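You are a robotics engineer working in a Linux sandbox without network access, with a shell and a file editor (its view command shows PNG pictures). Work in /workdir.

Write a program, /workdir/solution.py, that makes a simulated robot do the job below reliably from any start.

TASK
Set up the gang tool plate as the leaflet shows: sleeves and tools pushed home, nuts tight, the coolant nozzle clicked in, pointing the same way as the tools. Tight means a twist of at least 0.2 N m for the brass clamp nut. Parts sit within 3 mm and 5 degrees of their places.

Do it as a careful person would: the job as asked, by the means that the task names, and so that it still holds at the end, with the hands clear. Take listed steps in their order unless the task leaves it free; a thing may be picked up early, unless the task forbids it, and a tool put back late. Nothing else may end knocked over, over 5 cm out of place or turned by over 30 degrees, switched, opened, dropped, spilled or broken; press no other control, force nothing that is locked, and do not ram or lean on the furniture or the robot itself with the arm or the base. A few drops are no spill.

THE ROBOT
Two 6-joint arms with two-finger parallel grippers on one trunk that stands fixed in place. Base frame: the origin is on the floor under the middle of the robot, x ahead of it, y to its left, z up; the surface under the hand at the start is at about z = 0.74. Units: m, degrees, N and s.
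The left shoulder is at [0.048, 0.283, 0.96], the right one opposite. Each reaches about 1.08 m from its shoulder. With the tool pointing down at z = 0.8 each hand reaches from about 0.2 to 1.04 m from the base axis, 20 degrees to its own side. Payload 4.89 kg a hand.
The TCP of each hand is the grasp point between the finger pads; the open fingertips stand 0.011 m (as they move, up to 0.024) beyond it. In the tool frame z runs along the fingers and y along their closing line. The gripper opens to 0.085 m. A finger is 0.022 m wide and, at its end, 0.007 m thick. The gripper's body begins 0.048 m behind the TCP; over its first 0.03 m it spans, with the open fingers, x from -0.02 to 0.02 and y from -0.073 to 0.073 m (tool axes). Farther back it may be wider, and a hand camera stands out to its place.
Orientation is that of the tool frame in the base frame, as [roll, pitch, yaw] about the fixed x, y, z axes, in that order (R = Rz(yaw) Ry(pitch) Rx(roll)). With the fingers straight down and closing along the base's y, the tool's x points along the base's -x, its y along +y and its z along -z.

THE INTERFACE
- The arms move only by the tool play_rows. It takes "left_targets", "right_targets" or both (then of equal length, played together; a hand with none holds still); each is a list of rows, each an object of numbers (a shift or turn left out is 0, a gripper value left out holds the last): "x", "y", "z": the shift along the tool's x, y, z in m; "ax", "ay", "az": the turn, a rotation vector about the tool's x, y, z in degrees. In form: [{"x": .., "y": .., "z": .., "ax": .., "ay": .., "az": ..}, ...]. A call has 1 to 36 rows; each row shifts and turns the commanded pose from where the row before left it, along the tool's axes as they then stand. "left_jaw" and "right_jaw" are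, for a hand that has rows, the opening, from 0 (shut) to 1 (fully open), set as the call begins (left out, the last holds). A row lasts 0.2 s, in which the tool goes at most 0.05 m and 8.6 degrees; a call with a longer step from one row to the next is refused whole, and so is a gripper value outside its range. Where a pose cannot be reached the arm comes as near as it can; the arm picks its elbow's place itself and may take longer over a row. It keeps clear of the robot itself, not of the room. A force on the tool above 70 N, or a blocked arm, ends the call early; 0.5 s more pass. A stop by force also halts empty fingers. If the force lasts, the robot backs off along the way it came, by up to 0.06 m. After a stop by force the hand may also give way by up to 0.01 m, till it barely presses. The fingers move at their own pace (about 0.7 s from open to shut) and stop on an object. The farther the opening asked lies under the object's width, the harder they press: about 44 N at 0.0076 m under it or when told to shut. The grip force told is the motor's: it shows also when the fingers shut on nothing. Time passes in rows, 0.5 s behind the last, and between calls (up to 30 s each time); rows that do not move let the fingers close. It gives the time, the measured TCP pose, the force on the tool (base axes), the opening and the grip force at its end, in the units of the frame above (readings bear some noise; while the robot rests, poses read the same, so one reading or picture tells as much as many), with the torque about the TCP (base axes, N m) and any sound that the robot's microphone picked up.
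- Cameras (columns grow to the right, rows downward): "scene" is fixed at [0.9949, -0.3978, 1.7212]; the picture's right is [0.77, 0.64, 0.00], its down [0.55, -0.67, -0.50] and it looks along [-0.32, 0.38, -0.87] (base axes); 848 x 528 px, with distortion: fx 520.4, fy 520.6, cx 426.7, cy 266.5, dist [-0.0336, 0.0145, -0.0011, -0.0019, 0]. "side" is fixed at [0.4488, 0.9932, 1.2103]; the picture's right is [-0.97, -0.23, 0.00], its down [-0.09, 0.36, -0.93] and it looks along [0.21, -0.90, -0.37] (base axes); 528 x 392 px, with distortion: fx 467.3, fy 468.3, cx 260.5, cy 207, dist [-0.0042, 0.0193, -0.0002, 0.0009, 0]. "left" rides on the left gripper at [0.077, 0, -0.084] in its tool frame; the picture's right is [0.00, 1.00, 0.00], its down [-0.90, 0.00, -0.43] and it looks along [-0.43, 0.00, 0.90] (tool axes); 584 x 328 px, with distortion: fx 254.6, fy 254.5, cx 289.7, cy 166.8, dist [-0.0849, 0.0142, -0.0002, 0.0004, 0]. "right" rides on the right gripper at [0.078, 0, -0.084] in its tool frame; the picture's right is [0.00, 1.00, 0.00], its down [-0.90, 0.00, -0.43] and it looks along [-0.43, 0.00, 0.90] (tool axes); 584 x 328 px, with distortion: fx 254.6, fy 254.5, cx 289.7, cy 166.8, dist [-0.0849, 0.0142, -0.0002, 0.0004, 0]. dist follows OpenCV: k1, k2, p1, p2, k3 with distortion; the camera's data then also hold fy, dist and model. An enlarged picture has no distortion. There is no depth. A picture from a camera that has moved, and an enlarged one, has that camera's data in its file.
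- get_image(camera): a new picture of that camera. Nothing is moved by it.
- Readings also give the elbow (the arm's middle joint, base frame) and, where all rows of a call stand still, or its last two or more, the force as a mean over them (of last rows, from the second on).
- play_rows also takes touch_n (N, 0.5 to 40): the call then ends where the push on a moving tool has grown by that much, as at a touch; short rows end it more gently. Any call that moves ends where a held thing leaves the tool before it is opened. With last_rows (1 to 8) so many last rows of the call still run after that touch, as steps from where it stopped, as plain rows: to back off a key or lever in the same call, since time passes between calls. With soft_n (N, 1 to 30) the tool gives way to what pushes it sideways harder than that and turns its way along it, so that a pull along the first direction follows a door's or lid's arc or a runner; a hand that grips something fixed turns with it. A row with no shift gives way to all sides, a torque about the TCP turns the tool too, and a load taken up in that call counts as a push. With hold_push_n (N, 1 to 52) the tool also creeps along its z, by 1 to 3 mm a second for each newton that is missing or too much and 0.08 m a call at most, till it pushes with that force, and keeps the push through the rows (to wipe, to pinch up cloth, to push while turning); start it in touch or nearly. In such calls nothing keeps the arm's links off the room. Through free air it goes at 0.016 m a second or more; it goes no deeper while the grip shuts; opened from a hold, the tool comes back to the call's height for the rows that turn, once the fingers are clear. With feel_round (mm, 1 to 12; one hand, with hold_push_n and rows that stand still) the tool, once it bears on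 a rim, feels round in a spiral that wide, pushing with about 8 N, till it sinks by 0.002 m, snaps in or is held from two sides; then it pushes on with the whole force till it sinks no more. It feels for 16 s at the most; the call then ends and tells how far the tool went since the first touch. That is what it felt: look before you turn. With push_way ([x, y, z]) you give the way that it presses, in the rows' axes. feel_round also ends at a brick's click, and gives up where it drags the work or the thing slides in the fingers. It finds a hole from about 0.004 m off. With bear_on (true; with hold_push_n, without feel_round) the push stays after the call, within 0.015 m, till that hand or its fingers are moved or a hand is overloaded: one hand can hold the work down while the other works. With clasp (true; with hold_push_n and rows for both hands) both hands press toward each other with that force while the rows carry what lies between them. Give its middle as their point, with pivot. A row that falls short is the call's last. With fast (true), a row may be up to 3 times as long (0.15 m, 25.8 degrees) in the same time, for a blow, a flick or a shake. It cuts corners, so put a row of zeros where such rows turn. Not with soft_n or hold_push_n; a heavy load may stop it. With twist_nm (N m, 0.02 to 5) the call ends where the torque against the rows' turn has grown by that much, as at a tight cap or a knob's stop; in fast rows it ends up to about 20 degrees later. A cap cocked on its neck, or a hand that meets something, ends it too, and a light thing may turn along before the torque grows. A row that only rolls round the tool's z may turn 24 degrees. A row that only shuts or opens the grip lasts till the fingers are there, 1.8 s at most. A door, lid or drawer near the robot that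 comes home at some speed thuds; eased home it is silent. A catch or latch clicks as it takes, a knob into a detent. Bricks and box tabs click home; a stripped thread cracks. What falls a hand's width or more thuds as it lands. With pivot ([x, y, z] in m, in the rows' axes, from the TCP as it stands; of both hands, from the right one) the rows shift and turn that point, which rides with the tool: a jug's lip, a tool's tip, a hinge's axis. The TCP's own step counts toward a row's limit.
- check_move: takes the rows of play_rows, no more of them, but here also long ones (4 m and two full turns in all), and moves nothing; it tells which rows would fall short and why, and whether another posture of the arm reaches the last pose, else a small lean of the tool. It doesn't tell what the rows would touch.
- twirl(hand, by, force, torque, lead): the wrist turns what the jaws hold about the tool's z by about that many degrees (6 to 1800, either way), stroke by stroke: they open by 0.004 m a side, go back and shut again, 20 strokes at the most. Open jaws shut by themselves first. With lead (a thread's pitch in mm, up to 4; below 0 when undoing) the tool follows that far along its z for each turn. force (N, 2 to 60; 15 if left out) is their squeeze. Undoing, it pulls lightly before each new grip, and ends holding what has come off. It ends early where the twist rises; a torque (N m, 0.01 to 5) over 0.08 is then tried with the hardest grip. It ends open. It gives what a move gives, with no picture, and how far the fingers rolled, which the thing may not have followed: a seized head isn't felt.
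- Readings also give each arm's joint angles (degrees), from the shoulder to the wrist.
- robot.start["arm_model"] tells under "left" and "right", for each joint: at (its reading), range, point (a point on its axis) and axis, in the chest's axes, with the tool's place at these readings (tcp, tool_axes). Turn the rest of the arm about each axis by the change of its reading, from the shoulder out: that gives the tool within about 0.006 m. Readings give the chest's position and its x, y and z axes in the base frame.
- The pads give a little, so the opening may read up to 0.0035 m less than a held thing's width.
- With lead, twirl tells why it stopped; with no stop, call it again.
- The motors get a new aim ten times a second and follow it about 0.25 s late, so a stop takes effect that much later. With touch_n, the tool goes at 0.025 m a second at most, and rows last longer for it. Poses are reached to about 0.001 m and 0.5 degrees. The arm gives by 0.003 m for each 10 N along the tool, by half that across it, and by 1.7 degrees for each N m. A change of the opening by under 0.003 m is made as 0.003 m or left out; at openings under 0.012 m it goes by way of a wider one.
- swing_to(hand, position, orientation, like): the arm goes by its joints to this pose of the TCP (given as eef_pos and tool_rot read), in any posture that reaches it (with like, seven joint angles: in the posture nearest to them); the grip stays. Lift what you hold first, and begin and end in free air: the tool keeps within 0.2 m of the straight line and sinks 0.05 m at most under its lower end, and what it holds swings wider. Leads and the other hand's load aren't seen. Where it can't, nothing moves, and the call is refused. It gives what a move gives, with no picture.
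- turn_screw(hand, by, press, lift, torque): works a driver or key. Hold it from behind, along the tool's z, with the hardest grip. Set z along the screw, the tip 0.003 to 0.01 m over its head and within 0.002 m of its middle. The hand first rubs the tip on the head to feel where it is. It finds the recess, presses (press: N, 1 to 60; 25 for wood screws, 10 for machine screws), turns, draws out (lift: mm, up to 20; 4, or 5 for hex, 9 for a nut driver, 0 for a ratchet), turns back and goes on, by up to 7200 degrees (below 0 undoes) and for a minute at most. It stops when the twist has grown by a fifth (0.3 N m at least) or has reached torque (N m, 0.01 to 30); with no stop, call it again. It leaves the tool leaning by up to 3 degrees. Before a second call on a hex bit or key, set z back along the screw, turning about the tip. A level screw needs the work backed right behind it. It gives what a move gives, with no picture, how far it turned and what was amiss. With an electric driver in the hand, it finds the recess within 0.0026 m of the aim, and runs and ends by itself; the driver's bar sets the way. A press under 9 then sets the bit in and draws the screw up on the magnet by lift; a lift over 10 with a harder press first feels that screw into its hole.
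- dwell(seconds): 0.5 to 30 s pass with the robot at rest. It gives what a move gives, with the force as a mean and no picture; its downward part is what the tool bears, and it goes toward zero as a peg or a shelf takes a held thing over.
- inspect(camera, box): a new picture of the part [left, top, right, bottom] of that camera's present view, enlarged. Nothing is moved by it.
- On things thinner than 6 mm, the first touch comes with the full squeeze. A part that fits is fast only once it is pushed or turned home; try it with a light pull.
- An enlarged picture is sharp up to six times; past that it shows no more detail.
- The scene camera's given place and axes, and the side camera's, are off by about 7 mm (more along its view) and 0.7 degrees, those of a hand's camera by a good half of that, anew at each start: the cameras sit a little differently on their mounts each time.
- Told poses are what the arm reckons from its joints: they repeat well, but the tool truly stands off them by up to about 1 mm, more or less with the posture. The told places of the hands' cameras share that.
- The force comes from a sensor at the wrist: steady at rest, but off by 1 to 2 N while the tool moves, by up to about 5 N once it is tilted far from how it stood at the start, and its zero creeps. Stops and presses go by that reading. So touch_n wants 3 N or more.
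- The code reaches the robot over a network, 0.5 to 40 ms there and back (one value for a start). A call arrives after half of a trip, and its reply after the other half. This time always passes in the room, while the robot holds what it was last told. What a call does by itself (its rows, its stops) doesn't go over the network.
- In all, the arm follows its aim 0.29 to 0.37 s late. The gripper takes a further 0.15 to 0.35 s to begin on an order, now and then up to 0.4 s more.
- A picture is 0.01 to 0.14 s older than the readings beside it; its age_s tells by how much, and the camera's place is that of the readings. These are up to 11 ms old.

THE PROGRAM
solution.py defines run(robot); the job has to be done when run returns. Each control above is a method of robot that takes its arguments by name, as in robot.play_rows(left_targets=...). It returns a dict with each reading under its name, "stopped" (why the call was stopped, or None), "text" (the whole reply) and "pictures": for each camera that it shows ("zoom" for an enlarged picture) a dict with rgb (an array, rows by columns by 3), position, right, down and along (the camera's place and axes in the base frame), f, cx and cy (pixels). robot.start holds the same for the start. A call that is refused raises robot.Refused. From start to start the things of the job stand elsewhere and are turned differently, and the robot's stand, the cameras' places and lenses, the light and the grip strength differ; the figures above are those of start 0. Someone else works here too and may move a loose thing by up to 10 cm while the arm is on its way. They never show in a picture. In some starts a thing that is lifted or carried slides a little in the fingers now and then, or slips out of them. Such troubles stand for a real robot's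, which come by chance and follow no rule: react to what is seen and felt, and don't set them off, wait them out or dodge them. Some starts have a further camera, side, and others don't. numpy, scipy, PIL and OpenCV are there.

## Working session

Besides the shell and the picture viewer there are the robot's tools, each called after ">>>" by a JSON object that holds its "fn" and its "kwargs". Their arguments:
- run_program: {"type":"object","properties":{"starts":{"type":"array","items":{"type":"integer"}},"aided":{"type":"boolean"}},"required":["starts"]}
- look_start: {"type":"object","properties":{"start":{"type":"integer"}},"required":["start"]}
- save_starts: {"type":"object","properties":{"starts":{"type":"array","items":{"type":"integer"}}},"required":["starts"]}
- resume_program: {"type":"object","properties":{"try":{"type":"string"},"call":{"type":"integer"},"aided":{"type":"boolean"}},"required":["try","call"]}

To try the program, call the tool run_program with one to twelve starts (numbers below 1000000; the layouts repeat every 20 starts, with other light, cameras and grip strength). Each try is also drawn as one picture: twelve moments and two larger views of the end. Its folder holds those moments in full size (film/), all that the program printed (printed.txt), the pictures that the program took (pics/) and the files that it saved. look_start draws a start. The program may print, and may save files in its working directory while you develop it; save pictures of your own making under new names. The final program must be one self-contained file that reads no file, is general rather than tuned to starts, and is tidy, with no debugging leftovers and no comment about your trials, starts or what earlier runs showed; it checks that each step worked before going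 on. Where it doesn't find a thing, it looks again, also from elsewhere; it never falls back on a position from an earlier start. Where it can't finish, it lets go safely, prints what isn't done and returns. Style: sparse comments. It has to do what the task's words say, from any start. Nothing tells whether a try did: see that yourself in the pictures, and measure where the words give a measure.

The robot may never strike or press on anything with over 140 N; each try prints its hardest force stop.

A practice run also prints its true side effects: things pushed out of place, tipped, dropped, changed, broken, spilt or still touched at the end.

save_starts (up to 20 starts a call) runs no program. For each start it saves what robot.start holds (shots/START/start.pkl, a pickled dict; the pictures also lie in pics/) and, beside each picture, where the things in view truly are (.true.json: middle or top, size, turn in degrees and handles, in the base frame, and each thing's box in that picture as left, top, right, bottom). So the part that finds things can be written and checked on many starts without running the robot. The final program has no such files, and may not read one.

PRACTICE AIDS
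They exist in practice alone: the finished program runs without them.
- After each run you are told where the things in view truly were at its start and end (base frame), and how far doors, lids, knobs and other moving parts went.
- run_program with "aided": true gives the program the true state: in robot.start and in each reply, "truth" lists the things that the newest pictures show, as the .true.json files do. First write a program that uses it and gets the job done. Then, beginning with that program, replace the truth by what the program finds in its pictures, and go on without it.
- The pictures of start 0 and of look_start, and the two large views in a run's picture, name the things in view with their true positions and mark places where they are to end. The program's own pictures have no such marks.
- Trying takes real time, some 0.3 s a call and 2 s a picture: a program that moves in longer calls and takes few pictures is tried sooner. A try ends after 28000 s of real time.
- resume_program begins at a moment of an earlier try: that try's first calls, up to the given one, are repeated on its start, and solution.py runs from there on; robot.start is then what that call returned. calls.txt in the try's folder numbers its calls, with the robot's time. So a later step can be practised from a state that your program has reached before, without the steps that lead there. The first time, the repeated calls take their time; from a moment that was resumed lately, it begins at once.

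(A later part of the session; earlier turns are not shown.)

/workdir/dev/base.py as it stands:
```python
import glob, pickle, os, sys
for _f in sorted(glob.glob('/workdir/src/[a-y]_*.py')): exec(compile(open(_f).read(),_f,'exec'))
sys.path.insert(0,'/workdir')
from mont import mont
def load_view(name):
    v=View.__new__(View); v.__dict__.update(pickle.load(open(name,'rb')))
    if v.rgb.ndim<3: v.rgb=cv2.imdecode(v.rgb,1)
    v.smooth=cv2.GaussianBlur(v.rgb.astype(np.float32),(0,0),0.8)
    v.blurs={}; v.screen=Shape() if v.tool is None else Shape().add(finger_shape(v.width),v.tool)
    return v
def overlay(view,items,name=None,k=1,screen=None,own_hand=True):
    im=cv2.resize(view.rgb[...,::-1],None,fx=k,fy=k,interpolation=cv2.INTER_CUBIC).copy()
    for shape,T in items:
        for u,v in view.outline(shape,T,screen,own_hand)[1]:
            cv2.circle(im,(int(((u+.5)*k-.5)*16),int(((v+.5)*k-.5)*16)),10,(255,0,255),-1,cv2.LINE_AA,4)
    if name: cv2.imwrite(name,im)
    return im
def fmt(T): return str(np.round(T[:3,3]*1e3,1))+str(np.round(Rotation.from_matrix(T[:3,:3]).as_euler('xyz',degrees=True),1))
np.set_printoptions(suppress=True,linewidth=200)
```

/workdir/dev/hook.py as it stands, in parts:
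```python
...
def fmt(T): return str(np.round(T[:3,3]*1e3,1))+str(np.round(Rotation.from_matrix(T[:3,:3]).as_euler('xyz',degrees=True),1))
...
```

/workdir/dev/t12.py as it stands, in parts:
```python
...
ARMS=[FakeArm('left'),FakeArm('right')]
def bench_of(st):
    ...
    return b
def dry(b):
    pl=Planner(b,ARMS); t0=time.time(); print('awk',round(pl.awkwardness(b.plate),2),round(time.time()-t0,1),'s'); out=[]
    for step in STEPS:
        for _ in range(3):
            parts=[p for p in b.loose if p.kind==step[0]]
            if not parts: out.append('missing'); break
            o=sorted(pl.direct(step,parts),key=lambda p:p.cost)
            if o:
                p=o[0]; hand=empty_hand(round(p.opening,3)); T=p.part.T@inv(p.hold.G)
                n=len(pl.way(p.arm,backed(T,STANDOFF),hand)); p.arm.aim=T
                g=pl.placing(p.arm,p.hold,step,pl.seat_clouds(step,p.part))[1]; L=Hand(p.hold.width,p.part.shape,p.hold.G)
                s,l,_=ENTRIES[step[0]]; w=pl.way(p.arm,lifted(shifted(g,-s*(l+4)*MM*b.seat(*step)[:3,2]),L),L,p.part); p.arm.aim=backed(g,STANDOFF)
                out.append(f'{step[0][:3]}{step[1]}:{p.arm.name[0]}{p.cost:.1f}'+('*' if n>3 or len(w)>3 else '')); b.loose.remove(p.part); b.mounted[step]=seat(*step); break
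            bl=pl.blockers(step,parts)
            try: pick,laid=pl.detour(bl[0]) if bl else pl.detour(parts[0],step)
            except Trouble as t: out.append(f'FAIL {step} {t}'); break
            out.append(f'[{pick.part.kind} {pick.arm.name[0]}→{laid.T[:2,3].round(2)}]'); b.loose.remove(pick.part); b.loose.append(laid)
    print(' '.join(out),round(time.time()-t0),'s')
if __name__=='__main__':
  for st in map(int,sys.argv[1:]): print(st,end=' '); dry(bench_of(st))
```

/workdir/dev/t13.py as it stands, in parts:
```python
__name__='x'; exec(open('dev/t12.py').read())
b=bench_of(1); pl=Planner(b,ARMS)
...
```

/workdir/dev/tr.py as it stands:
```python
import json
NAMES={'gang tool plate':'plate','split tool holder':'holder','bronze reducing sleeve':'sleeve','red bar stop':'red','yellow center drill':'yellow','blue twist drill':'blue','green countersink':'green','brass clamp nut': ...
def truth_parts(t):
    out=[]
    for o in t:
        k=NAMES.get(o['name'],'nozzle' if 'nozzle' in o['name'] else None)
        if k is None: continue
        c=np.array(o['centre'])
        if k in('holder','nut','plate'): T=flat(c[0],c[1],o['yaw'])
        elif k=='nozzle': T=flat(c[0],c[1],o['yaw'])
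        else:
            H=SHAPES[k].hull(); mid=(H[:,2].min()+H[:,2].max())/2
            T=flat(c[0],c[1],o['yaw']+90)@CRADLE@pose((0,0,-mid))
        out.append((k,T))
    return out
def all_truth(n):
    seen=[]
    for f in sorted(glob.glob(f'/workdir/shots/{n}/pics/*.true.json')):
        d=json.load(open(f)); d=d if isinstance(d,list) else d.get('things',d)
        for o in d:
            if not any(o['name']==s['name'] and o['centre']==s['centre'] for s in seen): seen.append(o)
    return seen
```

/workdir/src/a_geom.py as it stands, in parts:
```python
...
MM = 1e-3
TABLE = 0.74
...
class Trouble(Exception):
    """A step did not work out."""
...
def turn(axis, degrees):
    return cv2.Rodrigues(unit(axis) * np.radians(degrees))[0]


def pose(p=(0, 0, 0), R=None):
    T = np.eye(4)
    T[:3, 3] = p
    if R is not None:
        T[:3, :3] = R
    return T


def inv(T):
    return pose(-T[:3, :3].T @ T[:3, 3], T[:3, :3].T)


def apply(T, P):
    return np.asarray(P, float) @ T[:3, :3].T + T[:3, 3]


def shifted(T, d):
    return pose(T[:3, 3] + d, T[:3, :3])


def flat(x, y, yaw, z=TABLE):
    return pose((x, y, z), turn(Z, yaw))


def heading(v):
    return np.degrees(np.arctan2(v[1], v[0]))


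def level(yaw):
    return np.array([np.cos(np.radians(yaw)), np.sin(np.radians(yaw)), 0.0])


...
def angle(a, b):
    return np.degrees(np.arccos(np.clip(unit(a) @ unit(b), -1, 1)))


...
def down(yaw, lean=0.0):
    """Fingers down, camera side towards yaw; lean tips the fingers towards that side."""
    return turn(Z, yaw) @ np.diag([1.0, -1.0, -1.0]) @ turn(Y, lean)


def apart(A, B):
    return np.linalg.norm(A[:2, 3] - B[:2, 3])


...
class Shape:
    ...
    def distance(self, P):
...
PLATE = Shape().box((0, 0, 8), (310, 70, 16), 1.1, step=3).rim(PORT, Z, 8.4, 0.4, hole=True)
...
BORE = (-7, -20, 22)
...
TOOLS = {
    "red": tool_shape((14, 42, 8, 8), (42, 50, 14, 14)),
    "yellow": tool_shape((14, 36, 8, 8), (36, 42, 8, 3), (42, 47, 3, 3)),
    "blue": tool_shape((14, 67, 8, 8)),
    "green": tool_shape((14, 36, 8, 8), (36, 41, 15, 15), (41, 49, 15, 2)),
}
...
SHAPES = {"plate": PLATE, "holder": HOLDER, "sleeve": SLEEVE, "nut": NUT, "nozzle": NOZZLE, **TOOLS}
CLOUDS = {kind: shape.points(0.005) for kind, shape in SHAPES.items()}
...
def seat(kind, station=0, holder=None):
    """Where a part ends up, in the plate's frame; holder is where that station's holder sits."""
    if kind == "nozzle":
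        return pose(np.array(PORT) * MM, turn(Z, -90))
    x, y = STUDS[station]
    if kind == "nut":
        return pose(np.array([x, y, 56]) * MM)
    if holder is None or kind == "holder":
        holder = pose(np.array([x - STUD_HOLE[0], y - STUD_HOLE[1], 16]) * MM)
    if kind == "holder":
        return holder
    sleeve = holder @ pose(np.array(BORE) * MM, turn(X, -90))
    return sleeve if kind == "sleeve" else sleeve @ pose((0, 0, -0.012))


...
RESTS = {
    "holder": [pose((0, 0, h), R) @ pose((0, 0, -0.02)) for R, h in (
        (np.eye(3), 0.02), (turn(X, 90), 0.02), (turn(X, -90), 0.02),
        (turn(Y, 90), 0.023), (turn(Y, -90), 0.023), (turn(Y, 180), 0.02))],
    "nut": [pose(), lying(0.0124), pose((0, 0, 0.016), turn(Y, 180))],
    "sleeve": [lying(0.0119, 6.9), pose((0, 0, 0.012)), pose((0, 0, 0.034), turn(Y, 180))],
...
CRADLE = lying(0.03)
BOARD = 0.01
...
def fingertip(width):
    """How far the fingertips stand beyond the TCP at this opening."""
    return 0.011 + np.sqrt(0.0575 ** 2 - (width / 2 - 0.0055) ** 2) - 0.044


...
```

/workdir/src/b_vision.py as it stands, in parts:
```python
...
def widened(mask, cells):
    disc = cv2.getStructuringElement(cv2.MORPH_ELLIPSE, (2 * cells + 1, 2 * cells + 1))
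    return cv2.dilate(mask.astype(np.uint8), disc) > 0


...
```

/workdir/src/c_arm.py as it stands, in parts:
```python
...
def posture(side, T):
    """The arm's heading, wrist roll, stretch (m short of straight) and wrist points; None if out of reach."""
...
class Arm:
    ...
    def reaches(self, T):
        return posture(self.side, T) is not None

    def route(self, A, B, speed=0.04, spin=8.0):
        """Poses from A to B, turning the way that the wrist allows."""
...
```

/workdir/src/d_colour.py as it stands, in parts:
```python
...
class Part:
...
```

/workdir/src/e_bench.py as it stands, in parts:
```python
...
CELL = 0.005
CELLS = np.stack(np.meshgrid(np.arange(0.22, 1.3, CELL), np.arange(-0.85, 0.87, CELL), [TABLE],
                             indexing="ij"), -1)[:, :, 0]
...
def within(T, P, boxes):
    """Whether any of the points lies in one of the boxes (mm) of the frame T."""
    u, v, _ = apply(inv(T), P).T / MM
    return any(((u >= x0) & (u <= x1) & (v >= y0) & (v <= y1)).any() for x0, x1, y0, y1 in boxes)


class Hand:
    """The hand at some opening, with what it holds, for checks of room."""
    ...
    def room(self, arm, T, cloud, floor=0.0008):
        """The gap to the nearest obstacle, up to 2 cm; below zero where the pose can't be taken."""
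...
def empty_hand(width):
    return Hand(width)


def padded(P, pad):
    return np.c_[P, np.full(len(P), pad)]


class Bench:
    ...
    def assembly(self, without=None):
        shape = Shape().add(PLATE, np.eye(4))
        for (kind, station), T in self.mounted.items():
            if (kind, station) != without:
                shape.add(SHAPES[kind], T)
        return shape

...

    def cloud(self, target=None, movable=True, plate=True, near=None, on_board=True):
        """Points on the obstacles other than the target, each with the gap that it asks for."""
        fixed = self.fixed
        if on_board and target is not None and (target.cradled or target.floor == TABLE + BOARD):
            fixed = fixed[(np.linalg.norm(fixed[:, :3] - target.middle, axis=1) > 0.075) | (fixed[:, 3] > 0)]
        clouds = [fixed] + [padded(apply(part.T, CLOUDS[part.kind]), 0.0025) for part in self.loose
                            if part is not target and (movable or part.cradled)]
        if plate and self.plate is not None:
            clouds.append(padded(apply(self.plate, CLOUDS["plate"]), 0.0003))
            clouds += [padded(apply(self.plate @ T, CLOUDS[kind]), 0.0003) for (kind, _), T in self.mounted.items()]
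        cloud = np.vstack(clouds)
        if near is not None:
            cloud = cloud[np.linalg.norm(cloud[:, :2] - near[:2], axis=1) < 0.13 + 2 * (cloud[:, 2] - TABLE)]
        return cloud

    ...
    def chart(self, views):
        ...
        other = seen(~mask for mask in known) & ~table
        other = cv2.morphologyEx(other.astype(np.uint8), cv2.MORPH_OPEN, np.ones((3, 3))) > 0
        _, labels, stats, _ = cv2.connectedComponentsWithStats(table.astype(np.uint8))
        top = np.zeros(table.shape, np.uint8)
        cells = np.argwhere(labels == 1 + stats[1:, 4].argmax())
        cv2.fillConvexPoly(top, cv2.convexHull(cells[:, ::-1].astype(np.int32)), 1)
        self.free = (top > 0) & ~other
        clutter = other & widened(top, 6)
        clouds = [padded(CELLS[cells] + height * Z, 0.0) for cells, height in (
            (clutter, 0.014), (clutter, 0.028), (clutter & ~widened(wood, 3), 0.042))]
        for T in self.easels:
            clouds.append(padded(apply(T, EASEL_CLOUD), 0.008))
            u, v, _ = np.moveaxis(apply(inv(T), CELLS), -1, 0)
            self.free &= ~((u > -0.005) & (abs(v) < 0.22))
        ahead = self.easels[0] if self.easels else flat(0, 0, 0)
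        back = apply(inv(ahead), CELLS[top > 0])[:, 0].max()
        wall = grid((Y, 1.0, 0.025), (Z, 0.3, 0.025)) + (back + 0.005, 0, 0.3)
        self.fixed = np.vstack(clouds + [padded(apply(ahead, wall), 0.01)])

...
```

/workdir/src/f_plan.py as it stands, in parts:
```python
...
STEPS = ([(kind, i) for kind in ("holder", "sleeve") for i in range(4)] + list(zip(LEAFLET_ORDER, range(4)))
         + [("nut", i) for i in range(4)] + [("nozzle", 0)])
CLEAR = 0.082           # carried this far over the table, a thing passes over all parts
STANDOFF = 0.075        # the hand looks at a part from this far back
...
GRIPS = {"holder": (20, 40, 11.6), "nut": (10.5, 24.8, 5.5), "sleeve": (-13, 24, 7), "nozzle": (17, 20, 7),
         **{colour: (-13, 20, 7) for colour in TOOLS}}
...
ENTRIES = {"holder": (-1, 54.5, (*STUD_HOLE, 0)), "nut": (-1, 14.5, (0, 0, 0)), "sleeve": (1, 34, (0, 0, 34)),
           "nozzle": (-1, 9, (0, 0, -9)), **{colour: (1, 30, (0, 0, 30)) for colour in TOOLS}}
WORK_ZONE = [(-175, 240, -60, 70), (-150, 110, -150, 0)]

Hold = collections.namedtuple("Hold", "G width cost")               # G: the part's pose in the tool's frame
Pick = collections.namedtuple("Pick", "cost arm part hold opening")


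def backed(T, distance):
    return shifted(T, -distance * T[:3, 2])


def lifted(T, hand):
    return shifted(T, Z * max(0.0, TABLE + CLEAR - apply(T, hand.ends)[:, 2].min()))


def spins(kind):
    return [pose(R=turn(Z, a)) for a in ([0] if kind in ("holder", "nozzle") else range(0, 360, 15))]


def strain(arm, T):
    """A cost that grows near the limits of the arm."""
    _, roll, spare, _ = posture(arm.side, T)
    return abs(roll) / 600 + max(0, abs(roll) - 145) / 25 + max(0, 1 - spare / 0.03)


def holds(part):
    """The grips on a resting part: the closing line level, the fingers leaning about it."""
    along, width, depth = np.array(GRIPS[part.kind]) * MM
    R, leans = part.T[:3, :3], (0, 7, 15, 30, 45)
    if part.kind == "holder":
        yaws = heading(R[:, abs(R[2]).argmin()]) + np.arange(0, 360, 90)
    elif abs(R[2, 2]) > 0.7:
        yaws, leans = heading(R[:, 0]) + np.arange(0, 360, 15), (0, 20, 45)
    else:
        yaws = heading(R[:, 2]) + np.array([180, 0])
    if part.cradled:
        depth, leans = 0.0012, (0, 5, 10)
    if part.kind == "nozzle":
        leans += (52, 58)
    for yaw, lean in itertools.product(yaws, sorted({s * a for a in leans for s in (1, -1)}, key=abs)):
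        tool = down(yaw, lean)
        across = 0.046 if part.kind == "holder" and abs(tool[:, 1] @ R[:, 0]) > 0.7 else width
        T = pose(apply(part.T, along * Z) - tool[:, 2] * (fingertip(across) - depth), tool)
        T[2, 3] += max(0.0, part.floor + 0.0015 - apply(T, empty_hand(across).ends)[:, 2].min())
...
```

```bash
cd /workdir && python - <<'EOF'
s=open('src/a_geom.py').read()
s=s.replace("sleeve = holder @ pose(np.array(BORE) * MM, turn(X, -90))","sleeve = holder @ pose(np.array(BORE) * MM, turn(X, -90) @ turn(Z, 90))")
open('src/a_geom.py','w').write(s)
e=open('src/e_bench.py').read()
e=e.replace('''        clouds = [padded(CELLS[cells] + height * Z, 0.0) for cells, height in (
            (clutter, 0.014), (clutter, 0.028), (clutter & ~widened(wood, 3), 0.042))]
''','''        board = widened(~widened(~widened(wood, 4), 16), 22)
        clouds = [padded(CELLS[cells] + height * Z, 0.0) for cells, height in (
            (clutter, BOARD), (clutter & ~(board & widened(table, 3)), 0.028), (clutter & ~widened(wood, 3), 0.042))]
''')
open('src/e_bench.py','w').write(e)
p=open('src/f_plan.py').read()
i=p.index('Hold = collections')
p=p[:i]+'''Hold = collections.namedtuple("Hold", "G width cost")               # G: the part's pose in the tool's frame
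Pick = collections.namedtuple("Pick", "cost arm part hold T opening")


def cheapest(options):
    return min(options, key=lambda option: option[0], default=None)


def by_cost(options):
    return sorted(options, key=lambda option: option[0])


def backed(T, distance):
    return shifted(T, -distance * T[:3, 2])


def lifted(T, hand):
    return shifted(T, Z * max(0.0, TABLE + CLEAR - apply(T, hand.ends)[:, 2].min()))


def run_up(kind, goal):
    """The shift from a seat to where the part is just clear of it."""
    sign, length, _ = ENTRIES[kind]
    return -sign * (length + 4) * MM * goal[:3, 2]


def strain(arm, T):
    """A cost that grows near the limits of the arm."""
    _, roll, spare, _ = posture(arm.side, T)
    return abs(roll) / 600 + max(0, abs(roll) - 150) / 25 + max(0, 1 - spare / 0.03)


def stances(arm, kind, T, G, tilts=(0,)):
    """The reachable poses of the tool, with their costs, for a part at T that may turn about its own axis."""
    if kind in ("holder", "nozzle", "plate"):
        spins = [0]
    else:
        spins = range(0, 360, 15) if abs(T[2, 2]) > 0.7 else [a + tilt for a in (0, 180) for tilt in tilts]
    poses = [T @ pose(R=turn(Z, a)) @ inv(G) for a in spins]
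    return by_cost((strain(arm, P) + 3 * abs(P[2, 1]), P) for P in poses
                   if P[2, 2] < -0.5 and abs(P[2, 1]) < 0.2 + max(tilts) / 60 and arm.reaches(P))


def holds(part):
    """The grips on a resting part: the closing line level, the fingers leaning about it."""
    along, width, depth = np.array(GRIPS[part.kind]) * MM
    R, leans, found = part.T[:3, :3], (0, 7, 15, 30, 45), []
    if part.kind == "holder":
        yaws = heading(R[:, abs(R[2]).argmin()]) + np.arange(0, 360, 90)
    elif abs(R[2, 2]) > 0.7:
        yaws, leans = [heading(R[:, 0])], (0, 20, 45)
    else:
        yaws = heading(R[:, 2]) + np.array([180, 0])
    if part.cradled:
        depth, leans = 0.0012, (0, 5, 10)
    if part.kind == "nozzle":
        leans += (52, 58)
    for yaw, lean in itertools.product(yaws, {s * a for a in leans for s in (1, -1)}):
        tool = down(yaw, lean)
        across = 0.046 if part.kind == "holder" and abs(tool[:, 1] @ R[:, 0]) > 0.7 else width
        T = pose(apply(part.T, along * Z) - tool[:, 2] * (fingertip(across) - depth), tool)
        T[2, 3] += max(0.0, part.floor + 0.0015 - apply(T, empty_hand(across).ends)[:, 2].min())
        cost = abs(lean) / (10 if part.cradled else 40) + (across > width) + 0.6 * (level(yaw) @ R[:, 2] > 0.5)
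        found.append(Hold(inv(T) @ part.T, across, cost))
    return sorted(found, key=lambda hold: hold.cost)


def plate_holds():
    found = []
    for x, tips, yaw, lean in itertools.product((-4, -25), (2, 11), (0, 180), (0, -12, 12)):
        tool = down(yaw, lean)
        T = pose(np.array([x, 0, tips + abs(lean) / 7]) * MM - tool[:, 2] * fingertip(0.07), tool)
        found.append(Hold(inv(T), 0.07, abs(x + 4) / 15 + tips / 10 + abs(lean) / 20))
    return found


def grasp(arm, part, hold, cloud):
    """The best way for an arm to come to this hold on a resting part; None if there is no room."""
    extras = (0.004,) if part.cradled else (0.015, 0.006)
    for extra in extras:
        hand = empty_hand(round(hold.width + extra, 3))
        for cost, T in stances(arm, part.kind, part.T, hold.G):
            if all(hand.room(arm, backed(T, d), cloud) > 0.0003 for d in (0, STANDOFF, 0.015, 0.04)):
                return Pick(hold.cost + cost + 0.5 * (extra < extras[0]), arm, part, hold, T, hold.width + extra)
    return None


def seating(arm, hold, kind, goal, cloud, off_plate):
    """The cost and the tool's pose of the best way to seat a held part; None if there is none."""
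    options = stances(arm, kind, goal, hold.G, (0, -10, 10, -20, 20))
    if kind == "nut":
        options = [(cost, T) for cost, T in options if T[2, 2] < -0.99 and abs(posture(arm.side, T)[1]) < 45][:3]
    for cost, T in options:
        loaded, released = Hand(hold.width, SHAPES[kind], hold.G), empty_hand(round(hold.width + 0.008, 3))
        before = shifted(T, run_up(kind, goal))
        checks = [(released, backed(T, d), cloud) for d in (STANDOFF, 0, 0.03)]
        checks += [(loaded, lifted(before, loaded), cloud), (loaded, before, cloud), (loaded, T, off_plate)]
        if kind == "nut":
            checks += [(empty_hand(0.038), T @ pose(R=turn(Z, a)), cloud) for a in (-120, -60, 60, 120)]
        if all(hand.room(arm, at, points) > 0 for hand, at, points in checks):
            return cost, T
    return None


def resting(kind, rest, at, yaw):
    middle = apply(rest, SHAPES[kind].hull().mean(0))
    return Part(kind, flat(at[0], at[1], yaw) @ shifted(rest, -middle * (1, 1, 0)))


class Planner:
    def __init__(self, bench, arms):
        self.bench, self.arms = bench, arms

    def picks(self, part, movable=True):
        cloud = self.bench.cloud(part, movable, near=part.middle)
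        cloud = np.vstack([cloud, padded(apply(part.T, CLOUDS[part.kind]), 0.0)])
        return by_cost(filter(None, (grasp(arm, part, hold, cloud) for hold in holds(part) for arm in self.arms)))

    def seating(self, arm, hold, step, part=None, movable=True):
        goal = self.bench.seat(*step)
        if not stances(arm, step[0], goal, hold.G, (0, -20, 20)):
            return None
        return seating(arm, hold, step[0], goal, *(self.bench.cloud(part, movable, plate, goal[:3, 3])
                                                   for plate in (True, False)))

    def direct(self, step, part, movable=True):
        """The picks from which a part can go straight to its seat, each with its whole cost."""
        found = [(pick, self.seating(pick.arm, pick.hold, step, part, movable)) for pick in self.picks(part, movable)]
        return by_cost(pick._replace(cost=pick.cost + seated[0]) for pick, seated in found if seated)

    def in_the_way(self, arm, hand, poses, but=None):
        return [part for part in self.bench.loose if part is not but and not part.cradled and any(
            hand.room(arm, T, padded(apply(part.T, CLOUDS[part.kind]), 0.004), -1) < 0 for T in poses)]

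    def blockers(self, step, part):
        """The loose parts that alone keep a part from its seat."""
        pick = cheapest(self.direct(step, part, movable=False))
        if pick is None:
            return []
        seated = self.seating(pick.arm, pick.hold, step, part, False)[1]
        before = shifted(seated, run_up(step[0], self.bench.seat(*step)))
        poses = [backed(T, d) for T in (pick.T, seated, before) for d in (0, 0.03)]
        return self.in_the_way(pick.arm, Hand(pick.opening, part.shape, pick.hold.G), poses, part)

    def spots(self, part, keep_out=()):
        """Places on the table where a part may be laid aside, the best first; keep_out are poses of the plate."""
        bench, chosen = self.bench, []
        clearance = cv2.distanceTransform(bench.free.astype(np.uint8), cv2.DIST_L2, 5)[::5, ::5] * CELL
        P, clearance = CELLS[::5, ::5][clearance > 0.05], clearance[clearance > 0.05]
        for other in bench.loose:
            if other is not part:
                distances = np.linalg.norm(P[:, None, :2] - apply(other.T, other.shape.hull())[:, :2], axis=-1)
                clearance = np.minimum(clearance, distances.min(1))
        cost = (np.linalg.norm(P - part.middle, axis=1) + 10 * np.maximum(0, 0.075 - clearance)
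                + 2 * np.maximum(0, abs(P[:, 0] - 0.64) - 0.14) + 2 * np.maximum(0, abs(P[:, 1]) - 0.5))
        zone = [(x0 - 40, x1 + 40, y0 - 40, y1 + 40) for x0, x1, y0, y1 in WORK_ZONE]
        for at in P[np.argsort(cost)]:
            if all(np.linalg.norm(at - p) > 0.07 for p in chosen) and not any(
                    within(T, [at], zone) for T in [bench.plate, *keep_out]):
                chosen.append(at)
                yield at

    def layings(self, part, grips, keep_out=()):
        """For spot after spot, the ways to lay a part down there with one of the (cost, arm, hold) grips."""
        for at in itertools.islice(self.spots(part, keep_out), 30):
            cloud, found = self.bench.cloud(part, near=at, on_board=False), []
            for rest in RESTS[part.kind]:
                for yaw in [0] if part.kind != "holder" and abs(rest[2, 2]) > 0.7 else range(0, 360, 30):
                    laid = resting(part.kind, rest, at, yaw)
                    laying, grip = first_grasp(laid, grips, cloud)
                    if laying and part.shape.distance(apply(inv(laid.T), cloud[:, :3])).min(initial=1) > 0.012:
                        twist = angle(laid.T[:2, :3].ravel(), part.T[:2, :3].ravel())
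                        found.append((laying.cost + twist / 300 + 3 * (rest is not RESTS[part.kind][0]), grip, laying))
            yield by_cost(found), cloud

    def detour(self, part, step=None, keep_out=()):
        """A pick and a laying that take a part elsewhere: where the step can follow, if one is given."""
        picks, usual = self.picks(part), RESTS[part.kind][0]
        follow = [] if step is None else self.seatable(step, part, self.arms)
        tumble = None
        for options, cloud in self.layings(part, [(pick.cost, pick.arm, pick.hold, pick) for pick in picks], keep_out):
            good = []
            for cost, grip, laying in options:
                upset = angle(laying.part.T[2, :3], usual[2, :3])
                after = first_grasp(laying.part, follow, cloud)[0] if upset < 20 else None
                if step is None or after:
                    good.append((cost + (after.cost if after else 0), grip[3], laying))
                elif tumble is None and upset < angle(part.T[2, :3], usual[2, :3]) - 30:
                    tumble = grip[3], laying
            if good:
                return cheapest(good)[1:]
            if tumble and tumble[1].part.T[2, :3] @ usual[2, :3] < 0.9:
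                break
        if tumble is None:
            raise Trouble(f"the {part.kind} can't be moved to a better place")
        return tumble

    def seatable(self, step, part, arms):
        """The grips on a part in its usual rest with which it can be seated."""
        sample = resting(step[0], RESTS[step[0]][0], (0, 0), 0)
        found = [(self.seating(arm, hold, step, part, False), arm, hold) for hold in holds(sample) for arm in arms]
        return by_cost((seated[0] + hold.cost, arm, hold) for seated, arm, hold in found if seated)

    def way(self, arm, goal, hand, part=None):
        """Stations of a path to the goal that passes over everything."""
        cloud = self.bench.cloud(part, on_board=False)
        cloud = cloud[cloud[:, 2] > TABLE + 0.05]
        first, last = lifted(arm.aim, hand), lifted(goal, hand)
        for rise, pull in itertools.product((0, 0.03, 0.07, 0.14, 0.24), (0, 0.06, 0.15)):
            vias = [shifted(T, Z * min(rise, max(0, 1.14 - T[2, 3])) - pull * X) for T in (first, last)]
            stations = [first] + vias * (rise + pull > 0) + [last]
            poses = [T for A, B in zip(stations, stations[1:]) for T in arm.route(A, B, 0.02)]
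            if all(hand.room(arm, T, cloud, CLEAR - 0.006) > 0.002 for T in poses[:-1]):
                return stations + [goal]
        raise Trouble(f"no clear way for the {arm.name} hand")

    def workable(self, plate, steps, limit, loose_arms):
        """Whether these steps can be done with the plate there, at costs under the limit."""
        cloud = self.bench.cloud(movable=False, plate=False, near=plate[:3, 3], radius=0.36)
        for kind, station in steps:
            cradled = kind == "sleeve" or kind in TOOLS
            sample = Part(kind, flat(0, 0, 0) @ (CRADLE if cradled else RESTS[kind][0]), cradled=cradled)
            arms = self.arms[1:] if cradled else self.arms if kind == "nozzle" else loose_arms
            grips = [hold for hold in holds(sample) if hold.G[0, 2] < 0 or not cradled]
            spare = limit + (1.4 if kind == "nozzle" else 0)
            found = ((seating(arm, hold, kind, plate @ seat(kind, station), cloud, cloud), hold)
                     for hold in grips if hold.cost < spare for arm in arms)
            if not any(seated and seated[0] + hold.cost < spare for seated, hold in found):
                return False
        return True

    def plate_move(self, steps):
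        """A pick of the plate, the poses that it passes to a better place, and the parts that are in the way."""
        bench, plate = self.bench, Part("plate", self.bench.plate)
        own = bench.cloud(movable=False, near=plate.T[:3, 3])
        picks = by_cost(filter(None, (grasp(arm, plate, hold, own) for hold in plate_holds() for arm in self.arms)))
        cloud, hull = bench.cloud(movable=False, plate=False), PLATE.hull()[:8]
        cloud = cloud[cloud[:, 2] < TABLE + 0.3]
        clearance = cv2.distanceTransform(bench.free.astype(np.uint8), cv2.DIST_L2, 5) * CELL
        things = [apply(part.T, part.shape.hull()) for part in bench.loose if not part.cradled]
        goals = []
        for x, y, yaw in itertools.product(np.arange(0.56, 0.83, 0.025), np.arange(-0.15, 0.21, 0.025), range(-180, 180, 15)):
            T = flat(x, y, heading(plate.T[:3, 0]) + yaw)
            i, j = np.round((apply(T, hull)[:, :2] - CELLS[0, 0, :2]) / CELL).astype(int).T
            if clearance[i, j].min() > 0.03:
                crowd = sum(within(T, P, [(-170, 170, -50, 50)]) for P in things)
                goals.append((10 * apart(T, plate.T) + abs(yaw) / 60 + crowd, T))
        plans = []
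        for cost, goal in by_cost(goals):
            if plans and cost > cheapest(plans)[0] or len(plans) > 8:
                break
            if picks and self.workable(goal, steps, 0.7, self.arms[:1]):
                plans += itertools.islice(self.carries(picks, goal, cloud), 1)
        if not plans:
            raise Trouble("the plate can't be moved to a better place")
        return cheapest(plans)[1:]

    def carries(self, picks, goal, cloud):
        """Low paths of the gripped plate to the goal, which only loose parts are in the way of."""
        start, shape = self.bench.plate, self.bench.assembly()
        for pick in picks[:8]:
            arm, G = pick.arm, pick.hold.G
            hand, found = Hand(pick.opening, shape, G), []
            slid = pose(goal[:3, 3], start[:3, :3])
            for vias in ([], [slid], *([shifted(start, 0.04 * level(a))] for a in range(0, 360, 90))):
                stations = [T @ inv(G) for T in (start, *vias, goal)]
                poses = [T for A, B in zip(stations, stations[1:]) for T in arm.route(A, B, 0.012, 4)]
                least = min(0.008, hand.room(arm, pick.T, cloud, -1) - 0.001)
                if all(hand.room(arm, T, cloud, -1) > least for T in poses + [backed(poses[-1], STANDOFF)]):
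                    blockers = self.in_the_way(arm, Hand(pick.opening + 0.01, shape, G), [pick.T] + poses)
                    sweep = sum(angle(A[:3, 1], B[:3, 1]) for A, B in zip(poses, poses[1:]))
                    found.append((10 * apart(start, goal) + sweep / 60 + len(blockers) + 0.2 * len(vias) + pick.cost,
                                  pick, [T @ G for T in poses], blockers))
            if found:
                yield cheapest(found)


def first_grasp(part, grips, cloud):
    """The first of the (cost, arm, hold) grips that can be taken on a part, with that cost added."""
    for grip in grips:
        found = grasp(grip[1], part, grip[2], cloud)
        if found:
            return found._replace(cost=found.cost + grip[0]), grip
    return None, None
'''
open('src/f_plan.py','w').write(p)
e=open('src/e_bench.py').read()
e=e.replace("near=None, on_board=True):","near=None, on_board=True, radius=0.14):").replace("< 0.13 + 2 * (cloud[:, 2] - TABLE)]","< radius + 2 * (cloud[:, 2] - TABLE)]")
open('src/e_bench.py','w').write(e)
t=open('dev/t12.py').read()
i=t.index('def dry')
t=t[:i]+'''def dry(b):
    pl=Planner(b,ARMS); t0=time.time(); out=[]
    def aside(pick,lay): out.append(f'[{pick.part.kind} {pick.arm.name[0]}→{lay.part.T[:2,3].round(2)}]'); b.loose.remove(pick.part); b.loose.append(lay.part)
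    if not pl.workable(b.plate,STEPS,1.6,ARMS):
        try:
            pick,path,bl=pl.plate_move(STEPS); out.append(f'PLATE {pick.arm.name[0]}{pick.cost:.1f} {fmt(b.plate)}→{fmt(path[-1])} {time.time()-t0:.0f}s')
            for p in bl: aside(*pl.detour(p,None,path[::4]+path[-1:]))
            b.plate=path[-1]
        except Trouble as t: print(t); return
    for step in STEPS:
        for _ in range(3):
            parts=[p for p in b.loose if p.kind==step[0]]
            if not parts: out.append('missing'); break
            p=cheapest(o for part in parts for o in pl.direct(step,part))
            if p:
                hand=empty_hand(round(p.opening,3))
                n=len(pl.way(p.arm,backed(p.T,STANDOFF),hand)); p.arm.aim=p.T
                g=pl.seating(p.arm,p.hold,step,p.part)[1]; L=Hand(p.hold.width,p.part.shape,p.hold.G)
                w=pl.way(p.arm,lifted(shifted(g,run_up(step[0],b.seat(*step))),L),L,p.part); p.arm.aim=backed(g,STANDOFF)
                out.append(f'{step[0][:3]}{step[1]}:{p.arm.name[0]}{p.cost:.1f}'+('*' if n>3 or len(w)>3 else '')); b.loose.remove(p.part); b.mounted[step]=seat(*step); break
            bl=pl.blockers(step,parts[0])
            try: aside(*(pl.detour(bl[0]) if bl else pl.detour(parts[0],step)))
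            except Trouble as t: out.append(f'FAIL {step} {t}'); break
    print(' '.join(out),round(time.time()-t0),'s',flush=True)
if __name__=='__main__':
  for st in map(int,sys.argv[1:]): print(st,end=' '); dry(bench_of(st))
'''
open('dev/t12.py','w').write(t)
EOF
rm v/bench*.pkl; export OMP_NUM_THREADS=1 OPENBLAS_NUM_THREADS=1; (timeout 500 python dev/t12.py 1 3 10 > v/o1.txt 2>&1 & timeout 500 python dev/t12.py 13 15 > v/o2.txt 2>&1; wait); cat v/o1.txt v/o2.txt
```

```text
1 PLATE r0.2 [786.4 -53.8 740. ][   0.     0.  -166.5]→[760. -25. 740.][   0.     0.  -166.5] 3s hol0:l0.3 hol1:l0.2 hol2:l0.3 hol3:l0.3 sle0:r0.7 sle1:r0.2 sle2:r0.2 sle3:r0.2 red0:r0.7 yel1:r0.2 blu2:r0.2 gre3:r0.2 nut0:l0.3 nut1:l0.0 nut2:r0.0 nut3:l0.0 [nozzle l→[0.74 0.34]] noz0:l1.3* 13 s
3 PLATE l0.3 [828.9 148.1 740. ][  0.    0.  -96.4]→[810.  50. 740.][  0.    0.  -81.4] 7s hol0:l0.1 hol1:l0.2 hol2:l0.3 hol3:l0.7 sle0:r0.6 sle1:r0.1 sle2:r0.1 sle3:r0.1 red0:r0.4 yel1:r0.1 blu2:r0.1 gre3:r0.1 nut0:l0.0 nut1:l0.0 nut2:l0.3 [nut r→[ 0.62 -0.05]] nut3:l0.0 [nozzle l→[0.72 0.21]] noz0:r1.5* 23 s
10 PLATE l0.3 [788.8 156.4 740. ][ 0.   0.  96.9]→[710. 125. 740.][ 0.   0.  36.9] 33s [holder r→[ 0.6 -0.1]] [nut r→[0.65 0.25]] hol0:l0.1 hol1:r0.1 hol2:l0.2 hol3:l0.2 sle0:r0.2 sle1:r0.2 sle2:r0.2 sle3:r0.7 red0:r0.2 yel1:r0.2 blu2:r0.2 gre3:l0.3 nut0:l0.0 nut1:l0.0 nut2:l0.0 nut3:l0.0 [nozzle l→[0.74 0.44]] noz0:l1.7* 46 s
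13 PLATE l1.1 [786.1 -25.7 740. ][  0.    0.  177.6]→[710.  -0. 740.][  0.    0.  177.6] 4s hol0:l0.1 hol1:r0.6* hol2:l0.7 FAIL ('holder', 3) the nozzle can't be moved to a better place sle0:l0.7 sle1:r0.2 sle2:r0.2 sle3:r0.2 red0:l0.2 yel1:l0.2 blu2:r0.2 gre3:l0.2 nut0:l0.0 nut1:l0.0 nut2:r0.0 nut3:l0.0 FAIL ('nozzle', 0) the nozzle can't be moved to a better place 15 s
15 PLATE l0.7 [891.1  50.3 740. ][  0.    0.  -92.8]→[810.  25. 740.][  0.    0.  -92.8] 9s [nut l→[0.6 0.1]] hol0:l0.2 hol1:l0.2 hol2:l0.2 hol3:l0.3 sle0:r0.6 sle1:r0.1 sle2:r0.1 sle3:r0.3 red0:r0.6 yel1:r0.1 blu2:r0.1 gre3:r0.0 nut0:l0.0 nut1:l0.0 nut2:l0.0 nut3:r0.0 [nozzle l→[0.57 0.21]] noz0:r1.4* 19 s
```

```bash
cd /workdir && cat > dev/t13.py <<'EOF'
__name__='x'; exec(open('dev/t12.py').read())
b=bench_of(13); pl=Planner(b,ARMS)
for p in b.loose:
    if p.kind in('holder','nozzle') and p.T[0,3]>0.93:
        print(p.kind,fmt(p.T)); cloud=b.cloud(p,near=p.middle)
        for h in holds(p):
            for c,T in stances(ARMS[0],p.kind,p.T,h.G):
                print('  ',round(h.cost,2),h.width,round(heading(T[:3,0])),round(T[:3,2]@level(heading(T[:3,0])),2),[round(1e3*empty_hand(h.width+.006).room(ARMS[0],backed(T,d),cloud)) for d in (0,.015,.04,.075)])
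v=load_view('runs/013_start13/001_identify.pkl'); overlay(v,[(p.shape,p.T) for p in b.loose],'v/a.png',1.3)
EOF
python dev/t13.py
```

```text
holder [958. 360. 740.][  0.   0. -18.]
   0.0 0.04 -18 0.0 [-3, 7, 18, 20]
   0.0 0.04 162 0.0 [-3, 7, 20, 20]
   0.18 0.04 -18 0.12 [-3, 8, 20, 20]
   0.18 0.04 162 -0.12 [-3, 8, 20, 20]
   0.38 0.04 -18 0.26 [-3, 9, 20, 20]
   0.38 0.04 162 -0.26 [-3, 9, 20, 20]
   0.75 0.04 -18 0.5 [-2, 11, 20, 20]
   0.75 0.04 162 -0.5 [-2, 11, 20, 20]
   1.0 0.046 72 0.0 [7, 14, 20, 20]
   1.0 0.046 -108 0.0 [7, 14, 20, 20]
   1.12 0.04 -18 0.71 [-2, 13, 20, 20]
   1.12 0.04 162 -0.71 [-2, 13, 20, 20]
   1.18 0.046 72 0.12 [6, 16, 20, 20]
   1.18 0.046 72 -0.12 [8, 13, 20, 20]
   1.18 0.046 -108 0.12 [8, 13, 20, 20]
   1.18 0.046 -108 -0.12 [6, 16, 20, 20]
   1.38 0.046 72 0.26 [6, 17, 20, 20]
   1.38 0.046 72 -0.26 [8, 11, -1000, -1000]
   1.38 0.046 -108 0.26 [8, 11, -1000, -1000]
   1.38 0.046 -108 -0.26 [6, 17, 20, 20]
   1.75 0.046 72 0.5 [6, 17, 20, 20]
   1.75 0.046 -108 -0.5 [6, 17, 20, 20]
   2.12 0.046 72 0.71 [7, 15, 20, 20]
   2.12 0.046 -108 -0.71 [-4, 4, 20, 20]
nozzle [986.1 381.5 749.7][ 86.8   9.8 168.1]
   0.38 0.02 -101 -0.26 [-4, 2, 2, -1000]
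   0.75 0.02 -101 -0.5 [-8, -6, -4, 14]
   0.98 0.02 79 0.26 [-4, 2, 2, -1000]
   1.12 0.02 -101 -0.71 [-16, -12, -7, 8]
   1.3 0.02 -101 -0.79 [-1000, -1000, -7, 4]
   1.35 0.02 79 0.5 [-8, -6, -4, 14]
   1.45 0.02 -101 -0.85 [-1000, -1000, -1000, -1000]
   1.72 0.02 79 0.71 [-16, -12, -7, 8]
   1.9 0.02 79 0.79 [-17, -14, -7, 4]
   2.05 0.02 79 0.85 [-21, -17, -10, -1000]
```

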